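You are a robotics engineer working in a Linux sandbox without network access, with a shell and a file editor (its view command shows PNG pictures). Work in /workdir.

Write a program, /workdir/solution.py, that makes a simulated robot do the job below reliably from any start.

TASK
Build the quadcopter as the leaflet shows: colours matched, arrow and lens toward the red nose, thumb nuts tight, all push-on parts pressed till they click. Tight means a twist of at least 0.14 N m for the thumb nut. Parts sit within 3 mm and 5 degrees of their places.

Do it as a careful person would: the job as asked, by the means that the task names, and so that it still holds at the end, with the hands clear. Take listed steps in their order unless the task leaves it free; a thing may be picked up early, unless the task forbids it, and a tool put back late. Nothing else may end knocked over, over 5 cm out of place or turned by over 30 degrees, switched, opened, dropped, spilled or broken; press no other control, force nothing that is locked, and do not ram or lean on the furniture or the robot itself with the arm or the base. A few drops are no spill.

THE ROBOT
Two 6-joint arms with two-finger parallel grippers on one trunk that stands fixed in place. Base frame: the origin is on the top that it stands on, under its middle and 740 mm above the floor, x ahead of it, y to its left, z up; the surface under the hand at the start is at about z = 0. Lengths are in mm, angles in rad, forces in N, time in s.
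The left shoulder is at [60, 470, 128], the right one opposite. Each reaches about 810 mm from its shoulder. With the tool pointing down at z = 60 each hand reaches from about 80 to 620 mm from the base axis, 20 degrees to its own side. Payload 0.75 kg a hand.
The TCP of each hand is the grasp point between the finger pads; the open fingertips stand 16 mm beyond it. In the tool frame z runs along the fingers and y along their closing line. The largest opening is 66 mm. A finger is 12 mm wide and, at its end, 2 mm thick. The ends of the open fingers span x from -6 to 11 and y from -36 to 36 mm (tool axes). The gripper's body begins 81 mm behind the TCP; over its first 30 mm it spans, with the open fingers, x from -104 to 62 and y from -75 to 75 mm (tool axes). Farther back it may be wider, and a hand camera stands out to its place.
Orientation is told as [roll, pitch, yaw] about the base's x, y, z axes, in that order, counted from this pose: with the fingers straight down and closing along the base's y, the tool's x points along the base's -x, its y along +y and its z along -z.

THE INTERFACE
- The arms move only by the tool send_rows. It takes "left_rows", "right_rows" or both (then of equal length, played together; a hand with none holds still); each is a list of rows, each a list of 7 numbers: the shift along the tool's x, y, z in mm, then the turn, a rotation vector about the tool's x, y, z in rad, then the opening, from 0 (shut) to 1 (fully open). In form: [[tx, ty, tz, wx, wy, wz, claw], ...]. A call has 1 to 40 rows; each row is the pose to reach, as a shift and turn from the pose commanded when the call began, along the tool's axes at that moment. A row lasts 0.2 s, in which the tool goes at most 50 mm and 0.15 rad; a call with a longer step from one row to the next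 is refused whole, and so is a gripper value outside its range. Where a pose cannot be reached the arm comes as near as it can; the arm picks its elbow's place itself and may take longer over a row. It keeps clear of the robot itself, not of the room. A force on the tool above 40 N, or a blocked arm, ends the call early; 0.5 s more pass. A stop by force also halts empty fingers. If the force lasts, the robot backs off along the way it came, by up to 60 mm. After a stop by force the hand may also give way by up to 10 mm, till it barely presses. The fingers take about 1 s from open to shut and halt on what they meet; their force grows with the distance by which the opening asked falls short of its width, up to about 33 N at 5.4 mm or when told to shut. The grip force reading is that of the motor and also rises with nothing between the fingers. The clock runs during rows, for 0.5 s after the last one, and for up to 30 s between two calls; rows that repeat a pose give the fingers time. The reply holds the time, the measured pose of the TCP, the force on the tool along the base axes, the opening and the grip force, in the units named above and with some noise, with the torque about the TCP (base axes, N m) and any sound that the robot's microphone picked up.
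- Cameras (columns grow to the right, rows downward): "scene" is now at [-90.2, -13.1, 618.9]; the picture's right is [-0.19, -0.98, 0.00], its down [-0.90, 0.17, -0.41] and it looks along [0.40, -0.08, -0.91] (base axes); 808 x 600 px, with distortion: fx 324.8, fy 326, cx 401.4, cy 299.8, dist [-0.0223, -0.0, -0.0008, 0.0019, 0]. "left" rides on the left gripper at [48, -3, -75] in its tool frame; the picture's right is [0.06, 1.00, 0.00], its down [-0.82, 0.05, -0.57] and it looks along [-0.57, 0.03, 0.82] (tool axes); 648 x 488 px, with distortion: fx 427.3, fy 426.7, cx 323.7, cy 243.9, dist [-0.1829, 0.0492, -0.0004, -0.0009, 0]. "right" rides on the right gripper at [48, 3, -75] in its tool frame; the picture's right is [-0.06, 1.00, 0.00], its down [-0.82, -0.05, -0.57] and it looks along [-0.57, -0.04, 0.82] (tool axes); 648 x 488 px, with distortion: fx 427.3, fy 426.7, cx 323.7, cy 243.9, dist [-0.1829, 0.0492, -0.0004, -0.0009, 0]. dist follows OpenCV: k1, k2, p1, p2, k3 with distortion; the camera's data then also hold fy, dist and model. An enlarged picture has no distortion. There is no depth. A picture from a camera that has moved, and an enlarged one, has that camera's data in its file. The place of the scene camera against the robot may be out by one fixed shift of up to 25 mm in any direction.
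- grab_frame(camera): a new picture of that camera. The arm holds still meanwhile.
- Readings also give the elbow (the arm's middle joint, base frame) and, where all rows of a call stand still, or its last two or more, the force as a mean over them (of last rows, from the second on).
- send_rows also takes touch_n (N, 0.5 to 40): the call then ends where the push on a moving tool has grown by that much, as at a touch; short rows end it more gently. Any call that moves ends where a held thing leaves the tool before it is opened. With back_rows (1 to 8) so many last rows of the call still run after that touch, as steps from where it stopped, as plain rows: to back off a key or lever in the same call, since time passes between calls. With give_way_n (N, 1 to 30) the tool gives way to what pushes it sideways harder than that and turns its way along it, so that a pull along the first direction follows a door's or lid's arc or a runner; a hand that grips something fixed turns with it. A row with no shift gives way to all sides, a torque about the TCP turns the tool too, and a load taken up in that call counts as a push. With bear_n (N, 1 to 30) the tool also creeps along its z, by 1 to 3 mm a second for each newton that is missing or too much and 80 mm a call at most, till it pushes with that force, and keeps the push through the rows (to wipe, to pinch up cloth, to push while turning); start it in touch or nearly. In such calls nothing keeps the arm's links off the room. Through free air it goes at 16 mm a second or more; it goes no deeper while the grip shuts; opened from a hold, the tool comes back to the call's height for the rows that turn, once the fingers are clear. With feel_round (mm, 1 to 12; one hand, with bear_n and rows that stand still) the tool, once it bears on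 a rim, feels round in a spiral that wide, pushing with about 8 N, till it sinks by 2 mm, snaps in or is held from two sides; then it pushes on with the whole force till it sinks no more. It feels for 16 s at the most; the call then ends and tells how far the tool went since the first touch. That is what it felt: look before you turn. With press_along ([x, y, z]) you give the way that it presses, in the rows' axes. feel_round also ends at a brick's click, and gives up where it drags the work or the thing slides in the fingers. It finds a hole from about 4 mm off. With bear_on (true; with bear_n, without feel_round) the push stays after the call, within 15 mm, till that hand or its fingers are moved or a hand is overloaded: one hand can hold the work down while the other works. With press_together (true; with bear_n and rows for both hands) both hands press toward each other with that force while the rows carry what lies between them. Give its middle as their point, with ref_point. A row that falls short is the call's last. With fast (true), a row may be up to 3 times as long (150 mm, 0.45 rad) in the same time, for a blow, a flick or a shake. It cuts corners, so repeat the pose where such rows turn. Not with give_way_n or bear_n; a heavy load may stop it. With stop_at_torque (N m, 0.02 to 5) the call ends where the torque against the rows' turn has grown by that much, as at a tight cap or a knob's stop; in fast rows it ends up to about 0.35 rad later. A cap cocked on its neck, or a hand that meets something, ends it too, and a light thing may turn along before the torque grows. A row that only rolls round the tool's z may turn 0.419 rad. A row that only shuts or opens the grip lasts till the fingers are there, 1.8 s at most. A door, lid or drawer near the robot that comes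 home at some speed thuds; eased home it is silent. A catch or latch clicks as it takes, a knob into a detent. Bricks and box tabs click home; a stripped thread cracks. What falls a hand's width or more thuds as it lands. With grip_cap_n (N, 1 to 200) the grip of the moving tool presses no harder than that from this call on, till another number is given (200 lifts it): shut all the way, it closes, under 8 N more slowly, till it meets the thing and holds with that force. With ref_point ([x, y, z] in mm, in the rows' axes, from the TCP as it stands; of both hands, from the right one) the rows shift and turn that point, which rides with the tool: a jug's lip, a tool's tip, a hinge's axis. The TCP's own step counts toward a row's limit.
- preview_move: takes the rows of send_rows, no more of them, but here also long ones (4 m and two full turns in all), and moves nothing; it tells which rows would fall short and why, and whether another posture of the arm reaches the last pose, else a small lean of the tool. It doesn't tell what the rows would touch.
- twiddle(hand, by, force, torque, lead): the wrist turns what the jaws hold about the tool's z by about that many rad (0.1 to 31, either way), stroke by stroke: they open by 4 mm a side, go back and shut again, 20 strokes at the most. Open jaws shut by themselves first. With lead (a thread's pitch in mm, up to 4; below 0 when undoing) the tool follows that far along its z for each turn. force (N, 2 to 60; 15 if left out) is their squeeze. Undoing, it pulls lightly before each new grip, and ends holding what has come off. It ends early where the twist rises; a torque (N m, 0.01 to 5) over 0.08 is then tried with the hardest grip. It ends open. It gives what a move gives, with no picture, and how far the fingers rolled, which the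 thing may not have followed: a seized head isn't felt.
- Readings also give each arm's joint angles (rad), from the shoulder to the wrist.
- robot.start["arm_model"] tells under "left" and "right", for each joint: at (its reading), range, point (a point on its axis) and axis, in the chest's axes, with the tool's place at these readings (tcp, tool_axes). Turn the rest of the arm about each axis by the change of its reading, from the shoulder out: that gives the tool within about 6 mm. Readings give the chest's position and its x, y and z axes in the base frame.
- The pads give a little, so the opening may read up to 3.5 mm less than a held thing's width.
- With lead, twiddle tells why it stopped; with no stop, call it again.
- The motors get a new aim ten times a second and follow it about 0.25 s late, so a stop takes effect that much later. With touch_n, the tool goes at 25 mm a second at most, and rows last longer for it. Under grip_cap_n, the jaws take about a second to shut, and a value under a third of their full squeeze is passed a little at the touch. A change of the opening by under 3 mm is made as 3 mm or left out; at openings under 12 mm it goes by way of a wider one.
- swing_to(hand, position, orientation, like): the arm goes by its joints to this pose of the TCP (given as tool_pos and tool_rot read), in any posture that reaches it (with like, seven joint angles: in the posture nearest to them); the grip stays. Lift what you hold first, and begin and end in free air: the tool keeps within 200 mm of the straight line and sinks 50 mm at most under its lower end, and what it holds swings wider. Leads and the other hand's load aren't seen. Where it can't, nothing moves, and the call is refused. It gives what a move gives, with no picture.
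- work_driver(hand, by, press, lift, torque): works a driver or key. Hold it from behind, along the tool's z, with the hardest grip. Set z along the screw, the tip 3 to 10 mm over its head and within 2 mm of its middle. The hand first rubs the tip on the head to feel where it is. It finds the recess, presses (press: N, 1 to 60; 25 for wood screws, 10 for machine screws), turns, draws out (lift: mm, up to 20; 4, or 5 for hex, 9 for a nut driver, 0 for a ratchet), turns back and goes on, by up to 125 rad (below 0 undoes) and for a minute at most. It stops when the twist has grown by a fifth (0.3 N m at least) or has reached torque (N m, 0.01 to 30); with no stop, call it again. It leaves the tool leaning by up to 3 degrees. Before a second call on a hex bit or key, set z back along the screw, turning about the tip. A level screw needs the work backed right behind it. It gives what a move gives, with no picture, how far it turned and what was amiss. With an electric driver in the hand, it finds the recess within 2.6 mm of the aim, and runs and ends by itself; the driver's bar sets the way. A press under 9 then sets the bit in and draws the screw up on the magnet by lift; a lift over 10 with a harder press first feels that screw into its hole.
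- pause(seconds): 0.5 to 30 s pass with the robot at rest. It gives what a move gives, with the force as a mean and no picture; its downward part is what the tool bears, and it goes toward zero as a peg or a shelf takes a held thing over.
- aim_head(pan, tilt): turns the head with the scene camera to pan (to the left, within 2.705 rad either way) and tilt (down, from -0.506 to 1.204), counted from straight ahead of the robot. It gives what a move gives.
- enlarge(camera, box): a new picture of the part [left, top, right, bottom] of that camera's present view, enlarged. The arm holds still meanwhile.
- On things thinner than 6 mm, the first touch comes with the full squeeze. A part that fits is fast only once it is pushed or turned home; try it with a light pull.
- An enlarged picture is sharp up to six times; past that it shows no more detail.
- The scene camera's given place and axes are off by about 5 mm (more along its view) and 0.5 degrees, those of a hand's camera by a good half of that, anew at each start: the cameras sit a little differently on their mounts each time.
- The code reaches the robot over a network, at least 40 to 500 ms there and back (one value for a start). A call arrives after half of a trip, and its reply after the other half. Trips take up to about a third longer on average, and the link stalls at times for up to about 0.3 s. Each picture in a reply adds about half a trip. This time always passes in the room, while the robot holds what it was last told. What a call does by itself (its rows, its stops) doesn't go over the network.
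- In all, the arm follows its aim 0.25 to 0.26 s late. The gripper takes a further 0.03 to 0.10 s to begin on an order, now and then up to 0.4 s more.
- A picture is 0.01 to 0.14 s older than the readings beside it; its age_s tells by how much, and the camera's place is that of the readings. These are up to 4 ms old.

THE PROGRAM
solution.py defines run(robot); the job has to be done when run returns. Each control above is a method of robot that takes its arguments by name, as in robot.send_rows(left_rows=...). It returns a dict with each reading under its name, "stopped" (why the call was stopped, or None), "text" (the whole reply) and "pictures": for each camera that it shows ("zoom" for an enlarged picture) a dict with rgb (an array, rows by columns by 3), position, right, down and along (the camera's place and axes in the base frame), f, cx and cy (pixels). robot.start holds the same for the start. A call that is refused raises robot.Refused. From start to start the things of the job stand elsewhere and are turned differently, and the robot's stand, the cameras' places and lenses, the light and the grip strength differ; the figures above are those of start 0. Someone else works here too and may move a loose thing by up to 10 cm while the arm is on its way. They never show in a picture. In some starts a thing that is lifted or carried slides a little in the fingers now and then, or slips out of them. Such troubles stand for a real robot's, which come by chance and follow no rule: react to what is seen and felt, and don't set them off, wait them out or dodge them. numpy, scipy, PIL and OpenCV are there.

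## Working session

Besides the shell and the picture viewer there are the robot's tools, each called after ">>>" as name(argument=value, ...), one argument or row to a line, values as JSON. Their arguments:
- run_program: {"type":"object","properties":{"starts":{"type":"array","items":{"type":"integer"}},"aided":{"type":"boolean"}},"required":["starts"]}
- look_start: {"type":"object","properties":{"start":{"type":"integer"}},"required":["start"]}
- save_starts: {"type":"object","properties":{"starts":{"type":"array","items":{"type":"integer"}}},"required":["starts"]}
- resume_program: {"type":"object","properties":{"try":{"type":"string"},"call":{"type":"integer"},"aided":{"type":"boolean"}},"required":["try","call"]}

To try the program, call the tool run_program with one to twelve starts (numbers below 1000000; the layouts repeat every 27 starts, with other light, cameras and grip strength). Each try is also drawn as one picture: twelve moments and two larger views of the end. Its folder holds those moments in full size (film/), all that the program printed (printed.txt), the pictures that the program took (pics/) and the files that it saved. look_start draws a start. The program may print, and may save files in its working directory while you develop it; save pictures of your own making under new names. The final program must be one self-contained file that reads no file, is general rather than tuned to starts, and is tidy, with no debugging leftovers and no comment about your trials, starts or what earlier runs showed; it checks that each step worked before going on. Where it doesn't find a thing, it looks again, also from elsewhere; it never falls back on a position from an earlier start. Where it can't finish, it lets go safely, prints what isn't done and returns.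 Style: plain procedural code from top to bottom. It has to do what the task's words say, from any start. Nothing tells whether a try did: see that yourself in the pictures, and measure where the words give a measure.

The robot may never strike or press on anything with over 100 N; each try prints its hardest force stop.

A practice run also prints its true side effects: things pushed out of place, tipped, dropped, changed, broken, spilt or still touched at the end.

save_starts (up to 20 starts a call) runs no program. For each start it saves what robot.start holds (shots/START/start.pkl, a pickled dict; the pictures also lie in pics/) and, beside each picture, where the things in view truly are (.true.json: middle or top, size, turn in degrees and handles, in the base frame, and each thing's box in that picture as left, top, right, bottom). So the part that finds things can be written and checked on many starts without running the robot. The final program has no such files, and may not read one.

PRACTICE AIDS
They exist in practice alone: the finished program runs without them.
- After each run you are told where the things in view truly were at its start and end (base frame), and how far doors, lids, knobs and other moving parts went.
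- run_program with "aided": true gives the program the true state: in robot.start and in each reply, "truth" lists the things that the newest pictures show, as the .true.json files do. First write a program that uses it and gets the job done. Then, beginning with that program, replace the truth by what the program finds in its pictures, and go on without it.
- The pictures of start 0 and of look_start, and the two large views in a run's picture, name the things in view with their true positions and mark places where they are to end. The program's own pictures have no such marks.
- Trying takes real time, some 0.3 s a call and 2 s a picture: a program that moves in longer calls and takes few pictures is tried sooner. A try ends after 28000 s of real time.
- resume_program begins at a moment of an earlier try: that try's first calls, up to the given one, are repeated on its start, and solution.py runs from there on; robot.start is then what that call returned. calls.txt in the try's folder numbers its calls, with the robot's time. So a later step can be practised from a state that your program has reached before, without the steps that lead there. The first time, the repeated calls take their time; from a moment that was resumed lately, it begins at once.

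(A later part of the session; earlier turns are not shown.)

```bash
cd /workdir/dev && sed -n 1,420p src.py
```

```text
"""Builds the quadcopter of the leaflet with two arms, guided by the hand cameras.

Poses are 4 x 4 matrices, lengths are in mm. Every part is modelled as a few convex solids whose
outlines are fitted to the pictures; the same fits teach how far the arms lie off their readings.
"""
from functools import cache
from itertools import chain, product

import cv2
import numpy as np
from scipy.ndimage import gaussian_filter1d
from scipy.spatial import ConvexHull
from scipy.spatial.transform import Rotation

PI = np.pi
UP = np.array([0.0, 0.0, 1.0])
HANDS = ("left", "right")
inv = np.linalg.inv
norm = np.linalg.norm


# ---------------------------------------------------------------- poses

def shift(x, y=0.0, z=0.0):
    pose = np.eye(4)
    pose[:3, 3] = x if np.ndim(x) else (x, y, z)
    return pose


def turn(x, y=0.0, z=0.0):
    pose = np.eye(4)
    pose[:3, :3] = cv2.Rodrigues(np.array(x if np.ndim(x) else (x, y, z), float))[0]
    return pose


def turn_of(pose):
    return Rotation.from_matrix(pose[:3, :3]).as_rotvec()


def apply(pose, points):
    return np.asarray(points, float) @ pose[:3, :3].T + pose[:3, 3]


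def nudged(pose, step):
    """The pose shifted by step[:3] and turned about its own origin by step[3:], in base axes."""
    out = turn(step[3:]) @ pose
    out[:3, 3] = pose[:3, 3] + step[:3]
    return out


def gap(pose, goal):
    """The step that nudges pose into goal."""
    return np.r_[goal[:3, 3] - pose[:3, 3], turn_of(goal @ inv(pose))]


def yaw_of(pose):
    return np.arctan2(pose[1, 0] - pose[0, 1], pose[0, 0] + pose[1, 1])


def wrapped(angle, period=2 * PI):
    return (angle + period / 2) % period - period / 2


def unit(vectors):
    return vectors / np.maximum(norm(vectors, axis=-1, keepdims=True), 1e-9)


def level(vector):
    return unit(vector * (1, 1, 0))


# ---------------------------------------------------------------- shapes

def solid(points, colour):
    """A convex solid: its corners, face planes and edges (two ends and two face normals each)."""
    points = np.array(points, float)
    hull = ConvexHull(points)
    planes, face = np.unique(np.round(hull.equations, 4) + 0.0, axis=0, return_inverse=True)
    edges = [np.r_[points[tri[k - 1]], points[tri[k - 2]], hull.equations[i, :3], hull.equations[j, :3]]
             for i, tri in enumerate(hull.simplices) for k, j in enumerate(hull.neighbors[i])
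             if j > i and face[i] != face[j]]
    middle = (points.min(0) + points.max(0)) / 2
    return dict(points=points, planes=planes, edges=np.array(edges), colour=colour,
                middle=middle, radius=norm(points - middle, axis=1).max())


def depth_in(solids, points):
    """How deep the deepest of the points lies in the solids; negative: about how far outside."""
    return max(-(points @ s["planes"][:, :3].T + s["planes"][:, 3]).max(1).min() for s in solids)


def block(x0, x1, y0, y1, z0, z1, bevel=0.0):
    low, high = np.array([x0, y0, z0], float), np.array([x1, y1, z1], float)
    signs = np.array([(i, j, k) for i in (-1, 1) for j in (-1, 1) for k in (-1, 1)])
    return np.vstack([(low + high) / 2 + signs * ((high - low) / 2 - bevel * (1 - axis)) for axis in np.eye(3)])


def lathe(profile, x=0.0, y=0.0, sides=20):
    angles = np.arange(sides) * 2 * PI / sides
    return np.array([(x + r * np.cos(a), y + r * np.sin(a), z) for r, z in profile for a in angles])


def drum(r, z0, z1, x=0.0, y=0.0, bevel=0.0):
    return lathe([(r - bevel, z0), (r, z0 + bevel), (r, z1 - bevel), (r - bevel, z1)], x, y)


def slab(corners, z0, z1):
    return np.array([(x, s * y, z) for x, y in corners for s in (-1, 1) for z in (z0, z1)])


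# ---------------------------------------------------------------- colours

MAT_RGB = np.array([126.0, 150.0, 123.0])
# hue and its tolerance (degrees), range of saturation, range of brightness
HUES = dict(orange=(-33, 20, 0.11, 1, 25, 300), red=(-2, 15, 0.15, 1, 25, 300), yellow=(-70, 22, 0.11, 1, 40, 300),
            purple=(64, 30, 0.07, 1, 20, 300), blue=(122, 25, 0.10, 1, 20, 300), green=(-146, 25, 0.15, 1, 20, 300),
            mat=(-130, 32, 0.045, 0.16, 45, 300), black=(0, 999, -1, 0.12, -50, 78), grey=(0, 75, -1, 0.12, 60, 300),
            white=(0, 999, -1, 0.07, 150, 300))
DARK = ["black", "finger"]
# bright metal mirrors the mat but where it faces up, so its looks change on a part that lies on its side
ON_ITS_SIDE = dict(steel="top", side="top", top="steel", boss="steel", hole="vague")


def ramp(value, width):
    return np.clip(0.5 + value / width, 0, 1)


def likeness(rgb, colour, paling=0.0):
    """How well (0 to 1) white-balanced pixels match a named colour, which may have paled by a share."""
    hue, tolerance, sat_low, sat_high, dim, bright = HUES[colour]
    total = rgb.sum(-1)
    u, v = (rgb[..., 0] - rgb[..., 1]) / (total + 30), (rgb[..., 2] - rgb[..., 1]) / (total + 30)
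    sat = np.hypot(u, v)
    like = ramp(tolerance - np.abs(wrapped(np.degrees(np.arctan2(v, u)) - hue, 360)), 12)
    if colour == "grey":
        like = ramp(u + v + 0.06, 0.05)
    return (like * ramp(sat - sat_low * (1 - paling), 0.04) * ramp(sat_high - sat, 0.04)
            * ramp(total / 3 - dim, 24) * ramp(bright - total / 3, 24))


def white_balance(rgb):
    """Gains that bring the mat in a picture to its usual colour."""
    pixels = rgb[::4, ::4].reshape(-1, 3)
    red, green, blue = pixels.T
    mat = pixels[(green > 60) & (green > 1.03 * red) & (green < 1.45 * red) & (green > 1.07 * blue) & (green < 1.6 * blue)]
    return (MAT_RGB / np.median(mat, 0) if len(mat) > 200 else np.ones(3)).astype(np.float32)


# ---------------------------------------------------------------- seeing

def picture(raw):
    """A camera picture with its lens data."""
    rgb = raw["rgb"].astype(np.float32)
    return dict(rgb=rgb, f=raw["f"], fy=raw.get("fy", raw["f"]), cx=raw["cx"], cy=raw["cy"],
                dist=np.array(raw.get("dist", np.zeros(5)), float), gain=white_balance(rgb))


def to_pixels(pic, rays):
    """Pixel positions of rays given as (x / z, y / z) in the camera's frame."""
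    x, y = rays[..., 0], rays[..., 1]
    k1, k2, p1, p2, _ = pic["dist"]
    r2 = x * x + y * y
    radial = 1 + r2 * (k1 + r2 * k2)
    return np.stack([pic["cx"] + pic["f"] * (x * radial + 2 * p1 * x * y + p2 * (r2 + 2 * x * x)),
                     pic["cy"] + pic["fy"] * (y * radial + 2 * p2 * x * y + p1 * (r2 + 2 * y * y))], -1)


def to_rays(pic, pixels):
    lens = np.array([[pic["f"], 0, pic["cx"]], [0, pic["fy"], pic["cy"]], [0, 0, 1]])
    return cv2.undistortPoints(np.array(pixels, float).reshape(-1, 1, 2), lens, pic["dist"]).reshape(-1, 2)


def in_frame(pic, pixels, margin):
    rows, cols = pic["rgb"].shape[:2]
    return ((pixels > margin) & (pixels < (cols - 1 - margin, rows - 1 - margin))).all(-1)


def first_hits(things, rays):
    """Depth and running number of the first solid on each ray, and how squarely it is met.

    The things are pairs of solids and their pose in the camera's frame.
    """
    depth, which, facing = np.full(len(rays), np.inf), np.full(len(rays), -1), np.ones(len(rays))
    rays, number = np.c_[rays, np.ones(len(rays))], 0
    square = (rays * rays).sum(1)
    for solids, pose in things:
        eye, ways = inv(pose)[:3, 3], rays @ pose[:3, :3]
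        for s in solids:
            to_middle = s["middle"] - eye
            near = np.flatnonzero(to_middle @ to_middle - (ways @ to_middle) ** 2 / square < s["radius"] ** 2)
            if len(near):
                slope = ways[near] @ s["planes"][:, :3].T
                t = -(s["planes"][:, :3] @ eye + s["planes"][:, 3]) / np.where(slope == 0, 1e-12, slope)
                entries, leave = np.where(slope < 0, t, 0), np.where(slope < 0, np.inf, t).min(1)
                enter = entries.max(1)
                hit = (enter < leave) & (enter < depth[near])
                depth[near[hit]], which[near[hit]] = enter[hit], number
                facing[near[hit]] = -slope[hit, entries[hit].argmax(1)]
            number += 1
    return depth, which, facing / np.sqrt(square)


def outline(pic, solids, pose, others=(), step=5.0):
    """Visible points on the solids' outlines, about step pixels apart; poses are in the camera's frame."""
    eye = inv(pose)[:3, 3]
    edges = np.vstack([s["edges"] for s in solids])
    owner = np.repeat(np.arange(len(solids)), [len(s["edges"]) for s in solids])
    sight = edges[:, :3] - eye
    rim = ((sight * edges[:, 6:9]).sum(1) > 0) != ((sight * edges[:, 9:]).sum(1) > 0)
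    a, b = apply(pose, edges[:, :3]), apply(pose, edges[:, 3:6])
    rim &= (a[:, 2] > 8) & (b[:, 2] > 8)
    edges, owner, a, b = edges[rim], owner[rim], a[rim], b[rim]
    along = b[:, :2] / b[:, 2:] - a[:, :2] / a[:, 2:]
    length = np.minimum(norm(along, axis=1) * pic["f"], 1500)
    ends = np.cumsum(length)
    marks = np.arange(step / 2, length.sum(), step)
    i = np.searchsorted(ends, marks)
    points = edges[i, 3:6] + (edges[i, :3] - edges[i, 3:6]) * ((ends[i] - marks) / length[i])[:, None]
    seen = apply(pose, points)
    rays, owner = seen[:, :2] / seen[:, 2:], owner[i]
    normals = unit(along[i, ::-1] * (1, -1))
    centres = apply(pose, [s["points"].mean(0) for s in solids])[owner]
    outward = (normals * (seen[:, 2:] * rays - centres[:, :2] + rays * (centres[:, 2:] - seen[:, 2:]))).sum(1)
    normals *= np.sign(outward)[:, None]
    keep = in_frame(pic, to_pixels(pic, rays), 4) & (norm(rays, axis=1) < 1.3)
    points, rays, normals, owner, depth = points[keep], rays[keep], normals[keep], owner[keep], seen[keep, 2]
    things = [(solids, pose), *others]
    colours = np.array([s["colour"] for group, _ in things for s in group] + ["mat"])
    hit_depth, hit, facing = (column.reshape(3, -1) for column in
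                              first_hits(things, np.vstack([rays + normals * d / pic["f"] for d in (-0.7, 2.0, -3.5)])))
    inner, outer = colours[hit[:2]]
    keep = (hit[0] == owner) & (inner != outer) & (hit_depth[1] > depth * (1 - 8 / pic["f"]) - 1)
    keep &= (inner != "vague") & (inner != "side") & (outer != "vague") & ~(np.isin(inner, DARK) & np.isin(outer, DARK))
    return dict(points=points[keep], rays=rays[keep], normals=normals[keep], inner=inner[keep], outer=outer[keep],
                mirroring=ramp(0.33 - facing[2, keep], 0.2))


def edge_candidates(pic, rim, reach):
    """Up to four likely edges across each outline point: their offsets in pixels and their merits."""
    offsets = np.arange(-reach - 4, reach + 5)
    line = rim["rays"][:, None] + rim["normals"][:, None] * offsets[:, None] / pic["f"]
    sideways = rim["normals"][:, None, ::-1] * (1, -1) / pic["f"]
    profile = 0
    for k in (-1.2, 0, 1.2):
        pixels = to_pixels(pic, line + k * sideways).astype(np.float32)
        profile = profile + cv2.remap(pic["rgb"], pixels, None, cv2.INTER_CUBIC, borderMode=cv2.BORDER_REPLICATE) / 3
    slope = norm(gaussian_filter1d(profile, 0.9, axis=1, order=1), axis=2)
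    inner, outer = np.ones((2, *slope.shape))
    for colour in set(rim["inner"]) & set(HUES):
        rows = rim["inner"] == colour
        like = likeness(profile[rows] * pic["gain"], colour, 0.5 * rim["mirroring"][rows, None])
        inner[rows] = np.maximum(0.08 + 0.92 * like, 0.8 * rim["mirroring"][rows, None])
        shade = likeness(profile[rows] * pic["gain"], "mat") if colour == "black" else 0
        outer[rows] = 1 - 0.92 * like * (1 - shade)
    for colour in set(rim["outer"]) & set(HUES):
        rows = rim["outer"] == colour
        like = likeness(profile[rows] * pic["gain"], colour)
        outer[rows] *= 0.4 + 0.6 * like
        inner[rows] *= 1 - 0.6 * like * (rim["inner"][rows, None] != "steel")
    before, here, after = slope[:, 3:-5], slope[:, 4:-4], slope[:, 5:-3]
    merit = ((here >= before) & (here > after)) * here ** 2 / (here ** 2 + 6.0 ** 2)
    merit = merit * np.maximum(inner[:, 1:-7], inner[:, 2:-6]) * np.maximum(outer[:, 7:-1], outer[:, 6:-2])
    merit *= np.sqrt(here / np.maximum(cv2.dilate(here, np.ones((1, 9))), 1e-6))
    place = offsets[4:-4] + np.clip((after - before) / (2 * (2 * here - before - after) + 1e-6), -0.5, 0.5)
    best = np.argsort(-merit, axis=1)[:, :4]
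    return np.take_along_axis(place, best, 1), np.take_along_axis(merit, best, 1)


def edge_slopes(view, pose, points, normals, focal):
    """The outline points' rays, their pixels per mm, and how a nudge of the pose moves them across their edges."""
    seen = apply(view @ pose, points)
    rays, scale = seen[:, :2] / seen[:, 2:], focal / seen[:, 2]
    pull = (np.c_[normals, -(normals * rays).sum(1)] * scale[:, None]) @ view[:3, :3]
    return rays, scale, np.c_[pull, np.cross(points @ pose[:3, :3].T, pull)]


def fit(pics, camera, solids, pose, spread, others=(), reaches=(14, 6, 3), axes=None, prior=None):
    """Moves pose till the solids' outlines lie on the pictures' edges.

    spread tells how far (mm, rad, along axes) the pose may be from prior. Returns the pose, the share of
    the outline that was found, the number of outline points and the information matrix of the pictures.
    """
    prior = pose if prior is None else prior
    basis = np.kron(np.eye(2), np.eye(3) if axes is None else axes[:3, :3])
    stiffness = basis @ np.diag(1 / np.square(spread)) @ basis.T
    view = inv(camera)
    others = [(group, view @ place) for group, place in others]
    for reach in reaches:
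        columns = []
        for pic in pics:
            rim = outline(pic, solids, view @ pose, others, 7.0 if reach > 6 else 4.0)
            if len(rim["rays"]):
                columns.append((rim["points"], rim["rays"], rim["normals"], np.full(len(rim["rays"]), pic["f"]),
                                np.isin(rim["inner"], list(HUES)), *edge_candidates(pic, rim, reach)))
        if sum(len(c[0]) for c in columns) < 8:
            return pose, 0.0, 0, np.zeros((6, 6))
        points, rays, normals, focal, coloured, places, merits = (np.concatenate(c) for c in zip(*columns))
        for width in np.geomspace(reach * 0.7, max(reach * 0.2, 0.8), 5):
            now, scale, slopes = edge_slopes(view, pose, points, normals, focal)
            misses = places - (((now - rays) * normals).sum(1) * focal)[:, None]
            weights = merits / (1 + misses ** 2 / (width ** 2 + (0.12 * scale[:, None]) ** 2)) ** 2
            best = weights.argmax(1)[:, None]
            miss, found = np.take_along_axis(misses, best, 1)[:, 0], np.take_along_axis(weights, best, 1)[:, 0]
            weight = found / (0.16 + (0.08 * scale) ** 2 + 0.1 * width ** 2) * min(1, 60 / len(points))
            information = slopes.T * weight @ slopes
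            pose = nudged(pose, np.linalg.solve(information + stiffness,
                                                slopes.T * weight @ miss + stiffness @ gap(pose, prior)))
    return pose, float(np.average(np.minimum(found * 2, 1), weights=0.2 + coloured)), len(found), information


# ---------------------------------------------------------------- the arms

SHOULDER = dict(left=np.array([60.0, 470.0, 128.0]), right=np.array([60.0, -470.0, 128.0]))
UPPER_ARM, FOREARM, WRIST_TO_TCP = np.array([59.55, 0.0, 300.0]), 300.0, 200.0
FINGERS_DOWN = np.diag([-1.0, 1.0, -1.0, 1.0])
JOINT_AXES = np.array([UP, (0, 1, 0), (0, 1, 0), UP, (0, 1, 0), UP])
JOINT_LOW = np.array([-3.05, -1.81, 0.04, -3.05, -1.83, -3.05])
JOINT_HIGH = np.array([3.05, 1.22, 3.10, 3.05, 2.19, 3.05])


def links(hand, joints):
    """The frames after each of the six joints, and then the tool's."""
    offsets = (SHOULDER[hand], (0, 0, 0), UPPER_ARM, FOREARM * UP, (0, 0, 0), (0, 0, 0))
    frames = [np.eye(4)]
    for offset, axis, angle in zip(offsets, JOINT_AXES, joints):
        frames.append(frames[-1] @ shift(offset) @ turn(axis * angle))
    return frames[1:] + [frames[-1] @ shift(0, 0, WRIST_TO_TCP)]


def jacobian(hand, joints):
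    frames = links(hand, joints)
    axes = np.array([frame[:3, :3] @ axis for frame, axis in zip(frames, JOINT_AXES)])
    return np.c_[np.cross(axes, [frames[6][:3, 3] - frame[:3, 3] for frame in frames[:6]]), axes].T


def joints_for(hand, tool):
    """The joint angles (elbow up) that put the tool there; the arm stretched out if it is too far."""
    x, y, z = tool[:3, 3] - WRIST_TO_TCP * tool[:3, 2] - SHOULDER[hand]
    upper, span = norm(UPPER_ARM), norm((x, y, z))
    bend = np.arccos(np.clip((span ** 2 - upper ** 2 - FOREARM ** 2) / (2 * upper * FOREARM), -1, 1))
    lean = np.arctan2(np.hypot(x, y), z) - np.arctan2(FOREARM * np.sin(bend), upper + FOREARM * np.cos(bend))
    waist, crank = np.arctan2(y, x), np.arctan2(UPPER_ARM[0], UPPER_ARM[2])
    w = (turn(0, 0, waist) @ turn(0, lean + bend, 0)).T @ tool
    return np.array([waist, lean - crank, bend + crank, np.arctan2(w[1, 2], w[0, 2]),
                     np.arccos(np.clip(w[2, 2], -1, 1)), np.arctan2(w[2, 1], -w[2, 0])])


def lever(offset):
    """Carries a small shift and turn over to a point at this offset."""
    matrix = np.eye(6)
    matrix[:3, 3:] = np.cross(offset, np.eye(3))
    return matrix


def weight_levers(hand, joints):
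    """The levers (in 100 mm) by which the hand's weight turns each joint."""
    return -(lever(-120 * links(hand, joints)[6][:3, 2]) @ jacobian(hand, joints))[2] / 100


# ---------------------------------------------------------------- the parts

STUD_CIRCLE, MOTOR_REACH, DECK_TOP = 48.0, 62.0, 21.0
CORNERS = [turn(0, 0, PI / 4 + k * PI / 2) for k in range(4)]
TRAYS = dict(controller=0.0, canopy=0.0, battery=-50.0, camera=47.0, antenna=-85.0)
CORNER_COLOURS = ("purple", "orange", "purple", "orange")
FINGER = [(9.25, -0.06, 15.75), (9.25, 1.49, 15.75), (-0.78, -0.06, 15.75), (-0.78, 1.49, 15.75),
          (19.5, 5.7, -40.8), (19.5, 29.7, -40.8), (-28.7, 7.75, -60.8), (-28.7, 60, -60.8)]


def lobe(x0, x1, r, z0, z1):
    angles = np.arange(4) * PI / 6
    return slab([(x0, r), *zip(x1 + r * np.cos(angles), r * np.sin(angles))], z0, z1)


def rounded(x0, x1, y, corner, z0, z1):
    return slab([(x + side * corner * a, y - corner * b) for x, side in ((x0, 1), (x1, -1))
                 for a, b in ((0, 1), (0.3, 0.3), (1, 0))], z0, z1)


def fingers(opening, colour="finger"):
    return [solid([(x, side * (opening / 2 + y), z) for x, y, z in FINGER], colour) for side in (-1, 1)]


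def body_shape(_):
    shape = [(slab([(29.8, 14), (14, 29.8), (-29.8, 14), (-14, 29.8)], 2.75, 8), "black"),
             (slab([(30.5, 12.8), (61.9, 12.8), (81.7, 0.01)], 3.5, 7.4), "red"), (drum(15, 0, 2.75), "vague")]
    for corner, colour in zip(CORNERS, CORNER_COLOURS):
        shape += [(apply(corner, points), name) for points, name in (
            (lobe(20, STUD_CIRCLE, 14, 3, 7.6), "black"),
            (block(33, 55, 9.4, 12.45, 8, 12, 0.6), colour), (block(33, 55, -12.45, -9.4, 8, 12, 0.6), colour),
            (lathe([(2.5, 8), (2.5, 27.8), (1.7, 28.8)], STUD_CIRCLE), "steel"))]
    return shape


def arm_shape(colour):
    x = MOTOR_REACH
    return [(block(-10, x, -9.05, 9.05, 0, 9.05, 0.5), colour), (drum(14.2, 0, 9.05, x, 0, 0.5), colour),
            (drum(4.7, -8, 0, x + 6, 0, 0.5), colour), (drum(11, 9.05, 13.1, x), "vague"),
            (drum(12.95, 13.1, 28.2, x, 0, 1.05), "black"), (lathe([(2.5, 28.2), (2.5, 34.5), (1.5, 36.2)], x), "steel"),
            (drum(3.08, 9.05, 9.07), "hole"), (block(20, x - 11, -2.6, 2.6, 9.05, 10.2), "vague")]


def deck_shape(_):
    shape = []
    for z0, z1, colour in ((3.6, 3.85, "grey"), (0, 3.6, "side")):
        shape += [(rounded(-74, 60, 22, 6, z0, z1), colour), (block(-22, 22, -28, 28, z0, z1), colour),
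                  (lobe(50, 85, 10, z0, z1) * (-1, 1, 1), colour)]
        shape += [(apply(corner, lobe(20, STUD_CIRCLE, 10, z0, z1)), colour) for corner in CORNERS]
    shape += [(apply(corner, drum(3.12, 3.85, 4, STUD_CIRCLE)), "hole") for corner in CORNERS]
    for kind, length, width, top in (("controller", 17.9, 17.9, 8), ("camera", 12.9, 12.9, 8), ("battery", 22.9, 17.9, 14)):
        for k, (out, half) in enumerate([(length, width - 2.5), (width, length)] * 2):
            wall = shift(TRAYS[kind]) @ turn(0, 0, k * PI / 2)
            shape += [(apply(wall, block(out - 1.5, out, -half, half, 3.85, top - 0.05)), "side"),
                      (apply(wall, block(out - 1.5, out, -half, half, top - 0.05, top)), "top")]
    return shape + [(lathe([(2.5, 3.85), (2.5, 10.6), (1.3, 12.4)], TRAYS["antenna"]), "yellow")]


def nut_shape(_):
    return [(drum(7, 0.04, 2.98), "side"), (drum(9.75, 3, 13), "steel"), (drum(9.63, 13, 13.02), "top"),
            (drum(2.9, 13.02, 13.04), "hole"), (drum(9.63, 2.98, 3), "top"), (drum(6.8, 0.02, 0.04), "boss"),
```

```bash
cd /workdir/dev && sed -n 420,860p src.py
```

```text
            (drum(2.9, 13.02, 13.04), "hole"), (drum(9.63, 2.98, 3), "top"), (drum(6.8, 0.02, 0.04), "boss"),
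            (drum(2.9, 0, 0.02), "hole")]


def controller_shape(_):
    return [(block(-15, 15, -15, 15, 0, 8.8, 1), "black"), (block(-15, 15, -15, 15, 8.8, 13.2, 0.5), "green"),
            (slab([(12, 0.01), (2, 8.1)], 13.2, 13.3), "white"), (slab([(-8, 3), (2, 3)], 13.2, 13.3), "white")]


def canopy_shape(_):
    return [(np.vstack([rounded(-half, half, half, 3, z0, z1)
                        for half, z0, z1 in ((21, 0, 15.5), (17.6, 21, 21), (10.25, 24.2, 24.2))]), "yellow")]


def battery_shape(_):
    return [(block(-20, 20, -15, 15, 0, 26, 2), "blue")]


def camera_shape(_):
    lens = lathe([(6.4, 10), (6.4, 17.7), (4.8, 19.2)])
    return [(block(-10, 10, -10, 10, 0, 22, 1.2), "red"), (apply(shift(0, 0, 14) @ turn(0, PI / 2, 0), lens), "black")]


def antenna_shape(_):
    return [(drum(7.93, 0, 8.9, bevel=0.5), "black"), (drum(7.93, 8.9, 15.9, bevel=1.2), "black"),
            (drum(2.1, 15.9, 36.3), "black"), (drum(6.83, 36.3, 46, bevel=1.1), "black")]


def propeller_shape(colour):
    twist = turn(0.36 if colour == "orange" else -0.36, 0, 0)
    blade = apply(shift(0, 0, 5.6) @ twist, slab([(6, 1.85), (14, 6.45), (27, 7.9), (41, 6.25), (50, 2.5)], -0.5, 0.5))
    hub = lathe([(7.45, 0), (7.45, 10.85), (6.9, 14.3), (4.75, 16.9), (0.5, 17.75)])
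    return [(hub, colour), (blade, colour), (blade * (-1, -1, 1), colour)]


SHAPES = dict(body=body_shape, arm=arm_shape, deck=deck_shape, nut=nut_shape, controller=controller_shape,
              canopy=canopy_shape, battery=battery_shape, camera=camera_shape, antenna=antenna_shape,
              propeller=propeller_shape)
# kind, the colour that it is looked for by, how many there are
KIT = [("body", "red", 1), ("arm", "orange", 2), ("arm", "purple", 2), ("deck", "grey", 1), ("nut", "top", 4),
       ("controller", "green", 1), ("canopy", "yellow", 1), ("battery", "blue", 1), ("camera", "red", 1),
       ("antenna", "black", 1), ("propeller", "orange", 2), ("propeller", "purple", 2)]
# the turn about its z after which a part looks the same, where that is not a full one
SYMMETRY = dict(nut=0, antenna=0, canopy=PI / 2, battery=PI, propeller=PI)
# the directions in a part's frame that may point down as it rests on the table: as laid out, and after a fall
LAID_OUT = dict(arm=[(-0.1, 0, -1)], antenna=[(0, 0, -1), (1, 0, 0.035)])
TIPPED = dict(arm=[(-0.07, 1, 0.07), (-0.07, -1, 0.07), (-0.04, 0.64, -0.77), (-0.04, -0.64, -0.77)],
              nut=[(1, 0, 0), (0, 0, 1)], propeller=[(0, 1, 0.08)],
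              camera=[(-1, 0, 0), (0, 1, 0), (0, -1, 0), (0, 0, 1), (0.65, 0, -0.76)])


def resting(solids, down):
    """The pose of a part that lies on the table with this direction down and its middle over the origin."""
    x, y, z = unit(np.array(down, float))
    tilt = turn(np.arccos(-z) * unit(np.array([-y, x + 1e-6, 0])))
    points = apply(tilt, np.vstack([s["points"] for s in solids]))
    return shift(-(points.min(0) + points.max(0)) * (0.5, 0.5, 0) - UP * points[:, 2].min()) @ tilt


def name_of(part):
    return (part["colour"] + " ") * (part["kind"] in ("arm", "propeller")) + part["kind"]


def middle_of(part):
    return apply(part["pose"], part["middle"])


def top_of(part):
    return max(s["points"][:, 2].max() for s in part["solids"])


def bulk(solids):
    points = np.vstack([s["points"] for s in solids])
    middle = (points.min(0) + points.max(0)) / 2
    return dict(solids=solids, middle=middle, radius=norm(points - middle, axis=1).max())


def new_part(kind, colour):
    solids = [solid(points, name) for points, name in SHAPES[kind](colour)]
    rests = [resting(solids, down) for down in LAID_OUT.get(kind, [-UP])]
    return dict(kind=kind, colour=colour, rests=rests, rest=rests[-1], place="table", pose=None, merit=0.0, failed=[],
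                last=np.array([250.0, 0, 0]), sought=False, **bulk(solids))


# ---------------------------------------------------------------- searching a picture

def silhouette(things, lens, size):
    """Paints solids, given by their corners and their rank; gives the running number of the solid at each pixel, or -1."""
    canvas = np.full(size, -1, np.int16)
    for number, (points, _) in sorted(enumerate(things), key=lambda thing: thing[1][1]):
        cv2.fillConvexPoly(canvas, cv2.convexHull(np.round(lens(points) * 16).astype(np.int32)), number, cv2.LINE_8, 4)
    return canvas


def hidden_pixels(pic, things):
    """Where in the picture the things, given in the camera's frame, block the view."""
    mask = np.zeros(pic["rgb"].shape[:2], np.float32)
    rows, cols = np.mgrid[0:mask.shape[0]:4, 0:mask.shape[1]:4]
    hit = first_hits(things, to_rays(pic, np.c_[cols.ravel(), rows.ravel()]))[1] >= 0
    mask[::4, ::4] = hit.reshape(rows.shape)
    return cv2.dilate(mask, np.ones((11, 11)))


def colour_maps(rgb, colours):
    """For each colour, how well the pixels agree with it, from -1 to 1."""
    mat, dark = likeness(rgb, "mat"), likeness(rgb, "black")
    plain = dict(black=dark * (1 - mat), hole=dark, vague=0.5 + 0 * mat, side=0.7 - 0.4 * mat, steel=0.7 - 0.4 * mat)
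    return {c: 2 * (plain[c] if c in plain else likeness(rgb, c) if c in HUES else 1 - mat).astype(np.float32) - 1
            for c in colours}


def scan(shot, part, poses, reach):
    """Tries the poses, each shifted by up to reach mm; gives (score, pose) pairs, the best first."""
    pic, camera = shot["pics"][0], shot["camera"]
    centres = np.array([apply(pose, part["middle"]) for pose in poses])
    centre = centres.mean(0)
    along = unit(centre - camera[:3, 3])
    right = unit(np.cross(camera[:3, 1], along))
    view = shift(camera[:3, 3])
    view[:3, :3] = np.c_[right, np.cross(along, right), along]
    distance = norm(centre - camera[:3, 3])
    grain = max(part["radius"] / 22, 0.7 * distance / pic["f"])
    half = int((1.15 * part["radius"] + norm(centres - centre, axis=1).max()) / grain) + 4
    slack = int(reach / grain) + 1
    rows, cols = np.mgrid[-half - slack:half + slack + 1, -half - slack:half + slack + 1] * grain
    rays = np.dstack([cols, rows, distance + 0 * rows]) @ (camera[:3, :3].T @ view[:3, :3]).T
    rays = np.clip(rays[..., :2] / np.maximum(rays[..., 2:], 1), -1.3, 1.3)
    pixels = to_pixels(pic, rays).astype(np.float32)
    rgb = cv2.remap(pic["rgb"], pixels, None, cv2.INTER_LINEAR) * pic["gain"]
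    known = 1 - cv2.remap(shot["hidden"], pixels, None, cv2.INTER_LINEAR, borderValue=1)
    colours = [s["colour"] for s in part["solids"]]
    maps = {c: m * known for c, m in colour_maps(rgb, {*colours, *ON_ITS_SIDE.values(), "mat"}).items()}
    to_view, results = inv(view), []

    def lens(points):
        seen = apply(to_view, points)
        return seen[:, :2] / seen[:, 2:] * distance / grain + half

    for pose in poses:
        placed, on_its_side = [apply(pose, s["points"]) for s in part["solids"]], abs(pose[2, 2]) < 0.5
        canvas = silhouette([(p, -p.mean(0) @ along if on_its_side else p[:, 2].max()) for p in placed], lens, (2 * half + 1,) * 2)
        inside = (canvas >= 0).astype(np.float32)
        names = [ON_ITS_SIDE.get(c, c) for c in colours] if on_its_side else colours
        masks = {c: np.isin(canvas, [i for i, name in enumerate(names) if name == c]).astype(np.float32) for c in set(names)}
        masks["mat"] = cv2.dilate(inside, np.ones((7, 7))) - inside
        weights = {c: np.sqrt(m.sum()) * (c != "vague") for c, m in masks.items()}
        score = sum(cv2.matchTemplate(maps[c], masks[c], cv2.TM_CCORR) / weight
                    for c, weight in weights.items() if weight) / sum(weights.values())
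        row, col = np.unravel_index(score.argmax(), score.shape)
        ray = view[:3, :3] @ ((col - slack) * grain, (row - slack) * grain, distance)
        moved = camera[:3, 3] + ray * (centre[2] - camera[2, 3]) / ray[2] - centre
        results.append((float(score.max()), shift(moved) @ pose))
    return sorted(results, key=lambda result: -result[0])


def all_turns(part, spot, rest):
    """The part resting over the spot, turned every way that looks different."""
    period = SYMMETRY.get(part["kind"], 2 * PI) if rest[2, 2] ** 2 > 0.8 else 2 * PI
    return [shift(spot[0], spot[1]) @ turn(0, 0, yaw) @ rest for yaw in np.arange(0, period + 0.01, PI / 12)[:-1 if period else 1]]


def blobs(shot, colour):
    """Patches of a colour that lie on the mat: their places on the table and their areas."""
    pic, camera = shot["pics"][0], shot["camera"]
    small = cv2.resize(pic["rgb"], None, fx=0.5, fy=0.5, interpolation=cv2.INTER_AREA) * pic["gain"]
    free = shot["hidden"][::2, ::2] == 0
    if "mat" not in shot:
        shot["mat"] = (likeness(small, "mat") > 0.5) & free
    mask = ((colour_maps(small, [colour])[colour] > 0) & free).astype(np.uint8)
    count, labels, stats, middles = cv2.connectedComponentsWithStats(cv2.morphologyEx(mask, cv2.MORPH_CLOSE, np.ones((3, 3))))
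    found = []
    for k in np.flatnonzero(stats[1:, 4] > 5) + 1:
        ray = np.r_[to_rays(pic, middles[k] * 2 + 0.5)[0], 1]
        way = camera[:3, :3] @ ray
        depth = (12 - camera[2, 3]) / min(way[2], -0.01)
        spot, area = camera[:3, 3] + way * depth, stats[k, 4] * (2 * depth / pic["f"]) ** 2
        if -60 < spot[0] < 760 and abs(spot[1]) < 760 and 50 < area < 15000:
            blob = (labels == k).astype(np.uint8)
            around = (cv2.dilate(blob, np.ones((3, 3)), iterations=int(4 * pic["f"] / depth) + 1) > blob) & free
            if shot["mat"][around].sum() > 0.25 * around.sum():
                found.append((spot, area))
    return found


# the area in mm2 that a part shows of the colour it is looked for by
AREAS = dict(body=(300, 1800), arm=(250, 3000), deck=(1500, 15000), nut=(50, 700), controller=(200, 1600),
             canopy=(500, 4000), battery=(400, 3500), camera=(150, 1400), antenna=(80, 1200), propeller=(200, 2200))


def sightings(shot, part):
    """Everything in the picture that looks like the part: (score, pose) pairs, the best first."""
    low, high = AREAS[part["kind"]]
    found = []
    for spot, area in blobs(shot, part["colour"]):
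        if low < area < high:
            anchor = apply(part["rest"], (52, 0, 0)) * (1, 1, 0) if part["kind"] == "body" else np.zeros(3)
            poses = [pose for rest in part["rests"] if rest[2, 2] > -0.5 for pose in all_turns(part, spot, shift(-anchor) @ rest)]
            found.append(scan(shot, part, poses, 0.5 * part["radius"] + 4)[0])
    found.sort(key=lambda result: -result[0])
    return [(score, pose) for k, (score, pose) in enumerate(found)
            if all(norm(apply(pose, part["middle"]) - apply(other, part["middle"])) > 15 for _, other in found[:k])]


# ---------------------------------------------------------------- the map

# An arm's error terms, with their usual values and spreads: six joint offsets, the sag of four joints,
# the fingers' place on the wrist, the stand's place, and a remainder that holds near one posture only.
ERROR_USUAL = np.r_[0, 0.003, 0, 0, 0, 0, 0, 0.001, 0.02, 0, -0.6, 0, -0.4, 0, 0, 0, 0, 1.3, 0, 0, np.zeros(6)]
ERROR_SPREAD = np.r_[0.012, 0.008, 0.006, 0.035, 0.028, 0.02, 0.001, 0.001, 0.04, 0.005,
                     0.4, 0.3, 1.2, 0.003, 0.003, 5, 2.5, 1.2, 0.003, 0.007, [0.6] * 3, [0.003] * 3]
TERMS = dict(left=np.arange(26), right=np.arange(26, 52))


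def tool_reading(w, hand):
    pose = shift(w["reply"][hand + "_tool_pos"])
    pose[:3, :3] = Rotation.from_euler("xyz", w["reply"][hand + "_tool_rot"]).as_matrix()
    return pose @ FINGERS_DOWN


def joint_reading(w, hand):
    return joints_for(hand, tool_reading(w, hand))


def fading(w, hand, joints):
    return np.exp(-norm((joints - w["looked"][hand]) * (1, 1, 1, 1, 1, 0.3)) / 0.7)


def true_tool(w, hand, joints=None):
    """Where the tool truly is when the joints read so."""
    joints = joint_reading(w, hand) if joints is None else joints
    terms = w["error"][TERMS[hand]]
    sag = np.r_[0, terms[6:10] * weight_levers(hand, joints)[1:5], 0]
    tool = links(hand, joints + terms[:6] + sag)[6] @ nudged(np.eye(4), np.r_[terms[10:15], 0])
    stand = lever(tool[:3, 3] - SHOULDER[hand])[:, :5]
    return nudged(tool, stand @ terms[15:20] + fading(w, hand, joints) * terms[20:])


def error_slopes(hand, joints):
    """How the true tool pose changes with each error term."""
    slopes, tool = jacobian(hand, joints), links(hand, joints)[6]
    return np.c_[slopes, (slopes * weight_levers(hand, joints))[:, 1:5], np.kron(np.eye(2), tool[:3, :3])[:, :5],
                 lever(tool[:3, 3] - SHOULDER[hand])[:, :5], np.eye(6)]


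def reading_for(w, hand, tool):
    """What the arm reads when the tool is truly there."""
    reading = tool
    for _ in range(4):
        joints = joints_for(hand, reading)
        reading = tool @ inv(true_tool(w, hand, joints)) @ links(hand, joints)[6]
    return reading


def doubt(w, part, spread):
    """Loosens the map's hold on a part by this spread (mm, rad)."""
    w["cov"][part["slot"], part["slot"]] += np.square(spread)


def put_on_map(w, part, pose, spread=(50, 50, 0.15, 0.003, 0.003, 0.5)):
    """Enters a part as resting on the table about there."""
    part["rest"] = max(part["rests"], key=lambda rest: rest[2, :3] @ pose[2, :3])
    middle = apply(pose, part["middle"])
    flat = turn(0, 0, yaw_of(pose @ inv(part["rest"]))) @ part["rest"]
    part["pose"] = shift((middle - apply(flat, part["middle"])) * (1, 1, 0)) @ flat
    w["cov"][part["slot"]] = w["cov"][:, part["slot"]] = 0
    doubt(w, part, spread)
    if not is_upright(flat):
        doubt(w, part, [0, 0, 0.5, 0.03, 0.03, 0])


def lying(w, *but):
    """The parts known to lie on the table, the drone among them."""
    return [part for part in w["parts"] if part["pose"] is not None and not any(part is other for other in but)]


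def surprise(w, shot, part, seen):
    """A sighting's departure from the map, the slopes of that departure, and its covariance."""
    slopes = np.zeros((6, len(w["cov"])))
    slopes[:, part["slot"]] = np.eye(6)
    slopes[:, TERMS[shot["hand"]]] = (-lever(part["pose"][:3, 3] - shot["tool"][:3, 3])
                                      @ error_slopes(shot["hand"], shot["joints"]))
    return gap(part["pose"], seen), slopes, slopes @ w["cov"] @ slopes.T


def learn(w, shot, part, seen, information):
    """Folds a sighting into the map and the arm's error terms, unless it fits neither."""
    sight = apply(seen, part["middle"]) - shot["camera"][:3, 3]
    noise = np.diag(np.square([0.1] * 3 + [0.002 + 0.1 / part["radius"]] * 3))
    noise[:3, :3] += np.outer(sight, sight) * (0.002 + 0.1 / part["radius"]) ** 2
    miss, slopes, cov = surprise(w, shot, part, seen)
    weight = np.linalg.solve(np.eye(6) + information @ (noise + cov), information)
    if miss @ weight @ miss > 60:
        return False
    gain = w["cov"] @ slopes.T @ weight / max(1, miss @ weight @ miss / 15)
    step = gain @ miss
    w["cov"] = w["cov"] - gain @ slopes @ w["cov"]
    w["cov"] = (w["cov"] + w["cov"].T) / 2
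    w["error"] += step[:len(w["error"])]
    for other in lying(w):
        other["pose"] = nudged(other["pose"], step[other["slot"]])
    shot["tool"] = true_tool(w, shot["hand"], shot["joints"])
    shot["camera"] = shot["tool"] @ w["mount"][shot["hand"]]
    return True


# ---------------------------------------------------------------- looking

def camera_pose(raw):
    pose = shift(raw["position"])
    pose[:3, :3] = Rotation.from_matrix(np.array([raw["right"], raw["down"], raw["along"]]).T).as_matrix()
    return pose


def find_mount(w, hand, raw):
    """The camera's true place on the tool, from the fingers in its picture; None if they aren't made out."""
    given = inv(camera_pose(raw)) @ tool_reading(w, hand)
    tool, quality, _, _ = fit([picture(raw)], np.eye(4), fingers(w["reply"][hand + "_opening"], "black"), given,
                              [3, 3, 3, 0.004, 0.004, 0.004], reaches=(40, 25, 14, 6, 3))
    return inv(tool), quality


def take_shot(w, hand, zoom_on=None, span=45.0):
    """A picture by the hand's camera and, if a point is given, an enlarged one of the span around it."""
    joints = joint_reading(w, hand)
    fade, remainder = fading(w, hand, joints), TERMS[hand][20:]
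    w["error"][remainder] *= fade
    w["cov"][remainder] *= fade
    w["cov"][:, remainder] *= fade
    w["cov"][remainder, remainder] += (1.02 - fade ** 2) * ERROR_SPREAD[20:] ** 2
    w["looked"][hand] = joints
    tool = true_tool(w, hand)
    pic = picture(w["robot"].grab_frame(camera=hand)["pictures"][hand])
    jaws = fingers(w["reply"][hand + "_opening"])
    shot = dict(hand=hand, joints=joints, tool=tool, camera=tool @ w["mount"][hand], pics=[pic], jaws=jaws)
    back, held = inv(w["mount"][hand]), w["held"][hand]
    shot["hidden"] = hidden_pixels(pic, [(jaws, back)] + ([(held["solids"], back @ held["grip"])] if held else []))
    if zoom_on is not None:
        seen = apply(inv(shot["camera"]), zoom_on)
        size = np.array(pic["rgb"].shape[1::-1])
        half = size * min(0.5, span * pic["f"] / seen[2] / size[1])
        middle = np.clip(to_pixels(pic, seen[:2] / seen[2]), half, size - half)
        box = [int(edge) for edge in (*(middle - half), *(middle + half))]
        shot["pics"].append(dict(picture(w["robot"].enlarge(camera=hand, box=box)["pictures"]["zoom"]), gain=pic["gain"]))
    return shot


def in_the_way(w, shot, part, pose):
    """The things that may hide the part at this pose or stand behind it, as (solids, pose) pairs."""
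    things = [(shot["jaws"], shot["tool"])]
    held = w["held"][shot["hand"]]
    if held is not None and held is not part:
        things.append((held["solids"], shot["tool"] @ held["grip"]))
    return things + [(other["solids"], other["pose"]) for other in lying(w, part)
                     if norm(other["pose"][:2, 3] - pose[:2, 3]) < other["radius"] + part["radius"] + 40]


def in_view(shot, point, margin=15):
    seen = apply(inv(shot["camera"]), point)
    if seen[2] < 20 or norm(seen[:2]) > 1.2 * seen[2]:
        return False
    col, row = to_pixels(shot["pics"][0], seen[:2] / seen[2])
    return in_frame(shot["pics"][0], np.array([col, row]), margin) and not shot["hidden"][int(row), int(col)]


def refine(w, shot, part, pose, spread=(8, 8, 5, 0.04, 0.04, 0.12)):
    """Fits a part's outline, starting from this pose; gives the pose, the fit's quality and its information."""
    others = in_the_way(w, shot, part, pose)
    courses = [(10, 5, 3)] + [(30, 20, 14, 8, 5, 3)] * (part is w["body"])
    found, quality, count, information = max((fit(shot["pics"][:1], shot["camera"], part["solids"], pose, spread, others, reaches)
                                              for reaches in courses), key=lambda result: result[1])
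    if len(shot["pics"]) > 1:
        found, quality, count, information = fit(shot["pics"], shot["camera"], part["solids"], found, spread, others,
                                                 (6, 4), prior=pose)
    return found, quality * min(1, count / 20), information


def observe(w, shot, part, reach=0.0, least=None):
    """Checks that a part lies where the map has it, give or take reach mm, and improves the map by it."""
    pose = part["pose"]
    if reach:
        score, pose = scan(shot, part, [pose], reach)[0]
        if score < 0.25:
            return False
    spread = np.hypot(3 * np.sqrt(np.diag(surprise(w, shot, part, pose)[2])), [2 + reach / 3] * 3 + [0.02] * 3)
    pose, quality, information = refine(w, shot, part, pose, spread)
    say('  observe', name_of(part), quality, deg(gap(part["pose"], pose)))  #D
    return quality > (least or (0.22 if part is w["body"] else 0.35)) and learn(w, shot, part, pose, information)


def best_match(w, shot, part, poses, reach, favoured=None):
    """Of these poses, each shifted by up to reach mm, the one that looks most like the part: merit, pose, information.

    A match that is turned like the favoured pose wins a close call.
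    """
    results, matches = scan(shot, part, poses, reach), []
    for k, (score, pose) in enumerate(results):
        if len(matches) < 4 and score > 0.8 * results[0][0] and all(norm(gap(pose, other)[3:]) > 0.5 for _, other in results[:k]):
            closer = [nudged(pose, np.r_[0, 0, 0, 0, 0, yaw]) for yaw in (-0.13, -0.065, 0, 0.065, 0.13)]
            score, pose = scan(shot, part, closer, 0.15 * part["radius"] + 2)[0]
            pose, quality, information = refine(w, shot, part, pose)
            as_expected = favoured is not None and turned_alike(part, pose, favoured)
            matches.append((score * quality * (1.2 if as_expected else 1), pose, information))
    say('  match', name_of(part), [(round(m[0], 2), int(np.degrees(yaw_of(m[1])))) for m in matches])  #D
    return max(matches, key=lambda match: match[0], default=(0.0, None, None))


def alike(part, other):
    return (part["kind"], part["colour"]) == (other["kind"], other["colour"])


def nearest_look(part, pose, near):
    """Of the poses in which the part looks as it does in this one, that nearest to the other."""
    period = SYMMETRY.get(part["kind"], 2 * PI)
    twist = yaw_of(inv(pose) @ near)
    return pose @ turn(0, 0, twist - wrapped(twist, period) if period else twist)


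def turned_alike(part, pose, other):
    return norm(gap(nearest_look(part, pose, other), other)[3:]) < 0.3


def part_of_another(part, pose, others):
    """Whether what looks like this part is rather a piece of a larger one."""
    return any(other["radius"] > part["radius"]
               and depth_in(other["solids"], apply(inv(other["pose"]) @ pose, [part["middle"]])) > -6 for other in others)


def blot_out(shot, part):
    """Hides a part that is accounted for, so that its neighbours stand out by themselves."""
    for s in part["solids"]:
        seen = apply(inv(shot["camera"]) @ part["pose"], s["points"])
        pixels = to_pixels(shot["pics"][0], np.clip(seen[:, :2] / np.maximum(seen[:, 2:], 1), -1.3, 1.3))
        hull = cv2.convexHull(pixels.round().astype(np.int32))
        cv2.fillConvexPoly(shot["hidden"], hull, 1)
        cv2.polylines(shot["hidden"], [hull], True, 1, 3)


def likely_sightings(shot, part):
    """The sightings of a part that its outline bears out: (merit, pose in the camera, information), the best first."""
    found = []
    for score, pose in sightings(shot, part):
```

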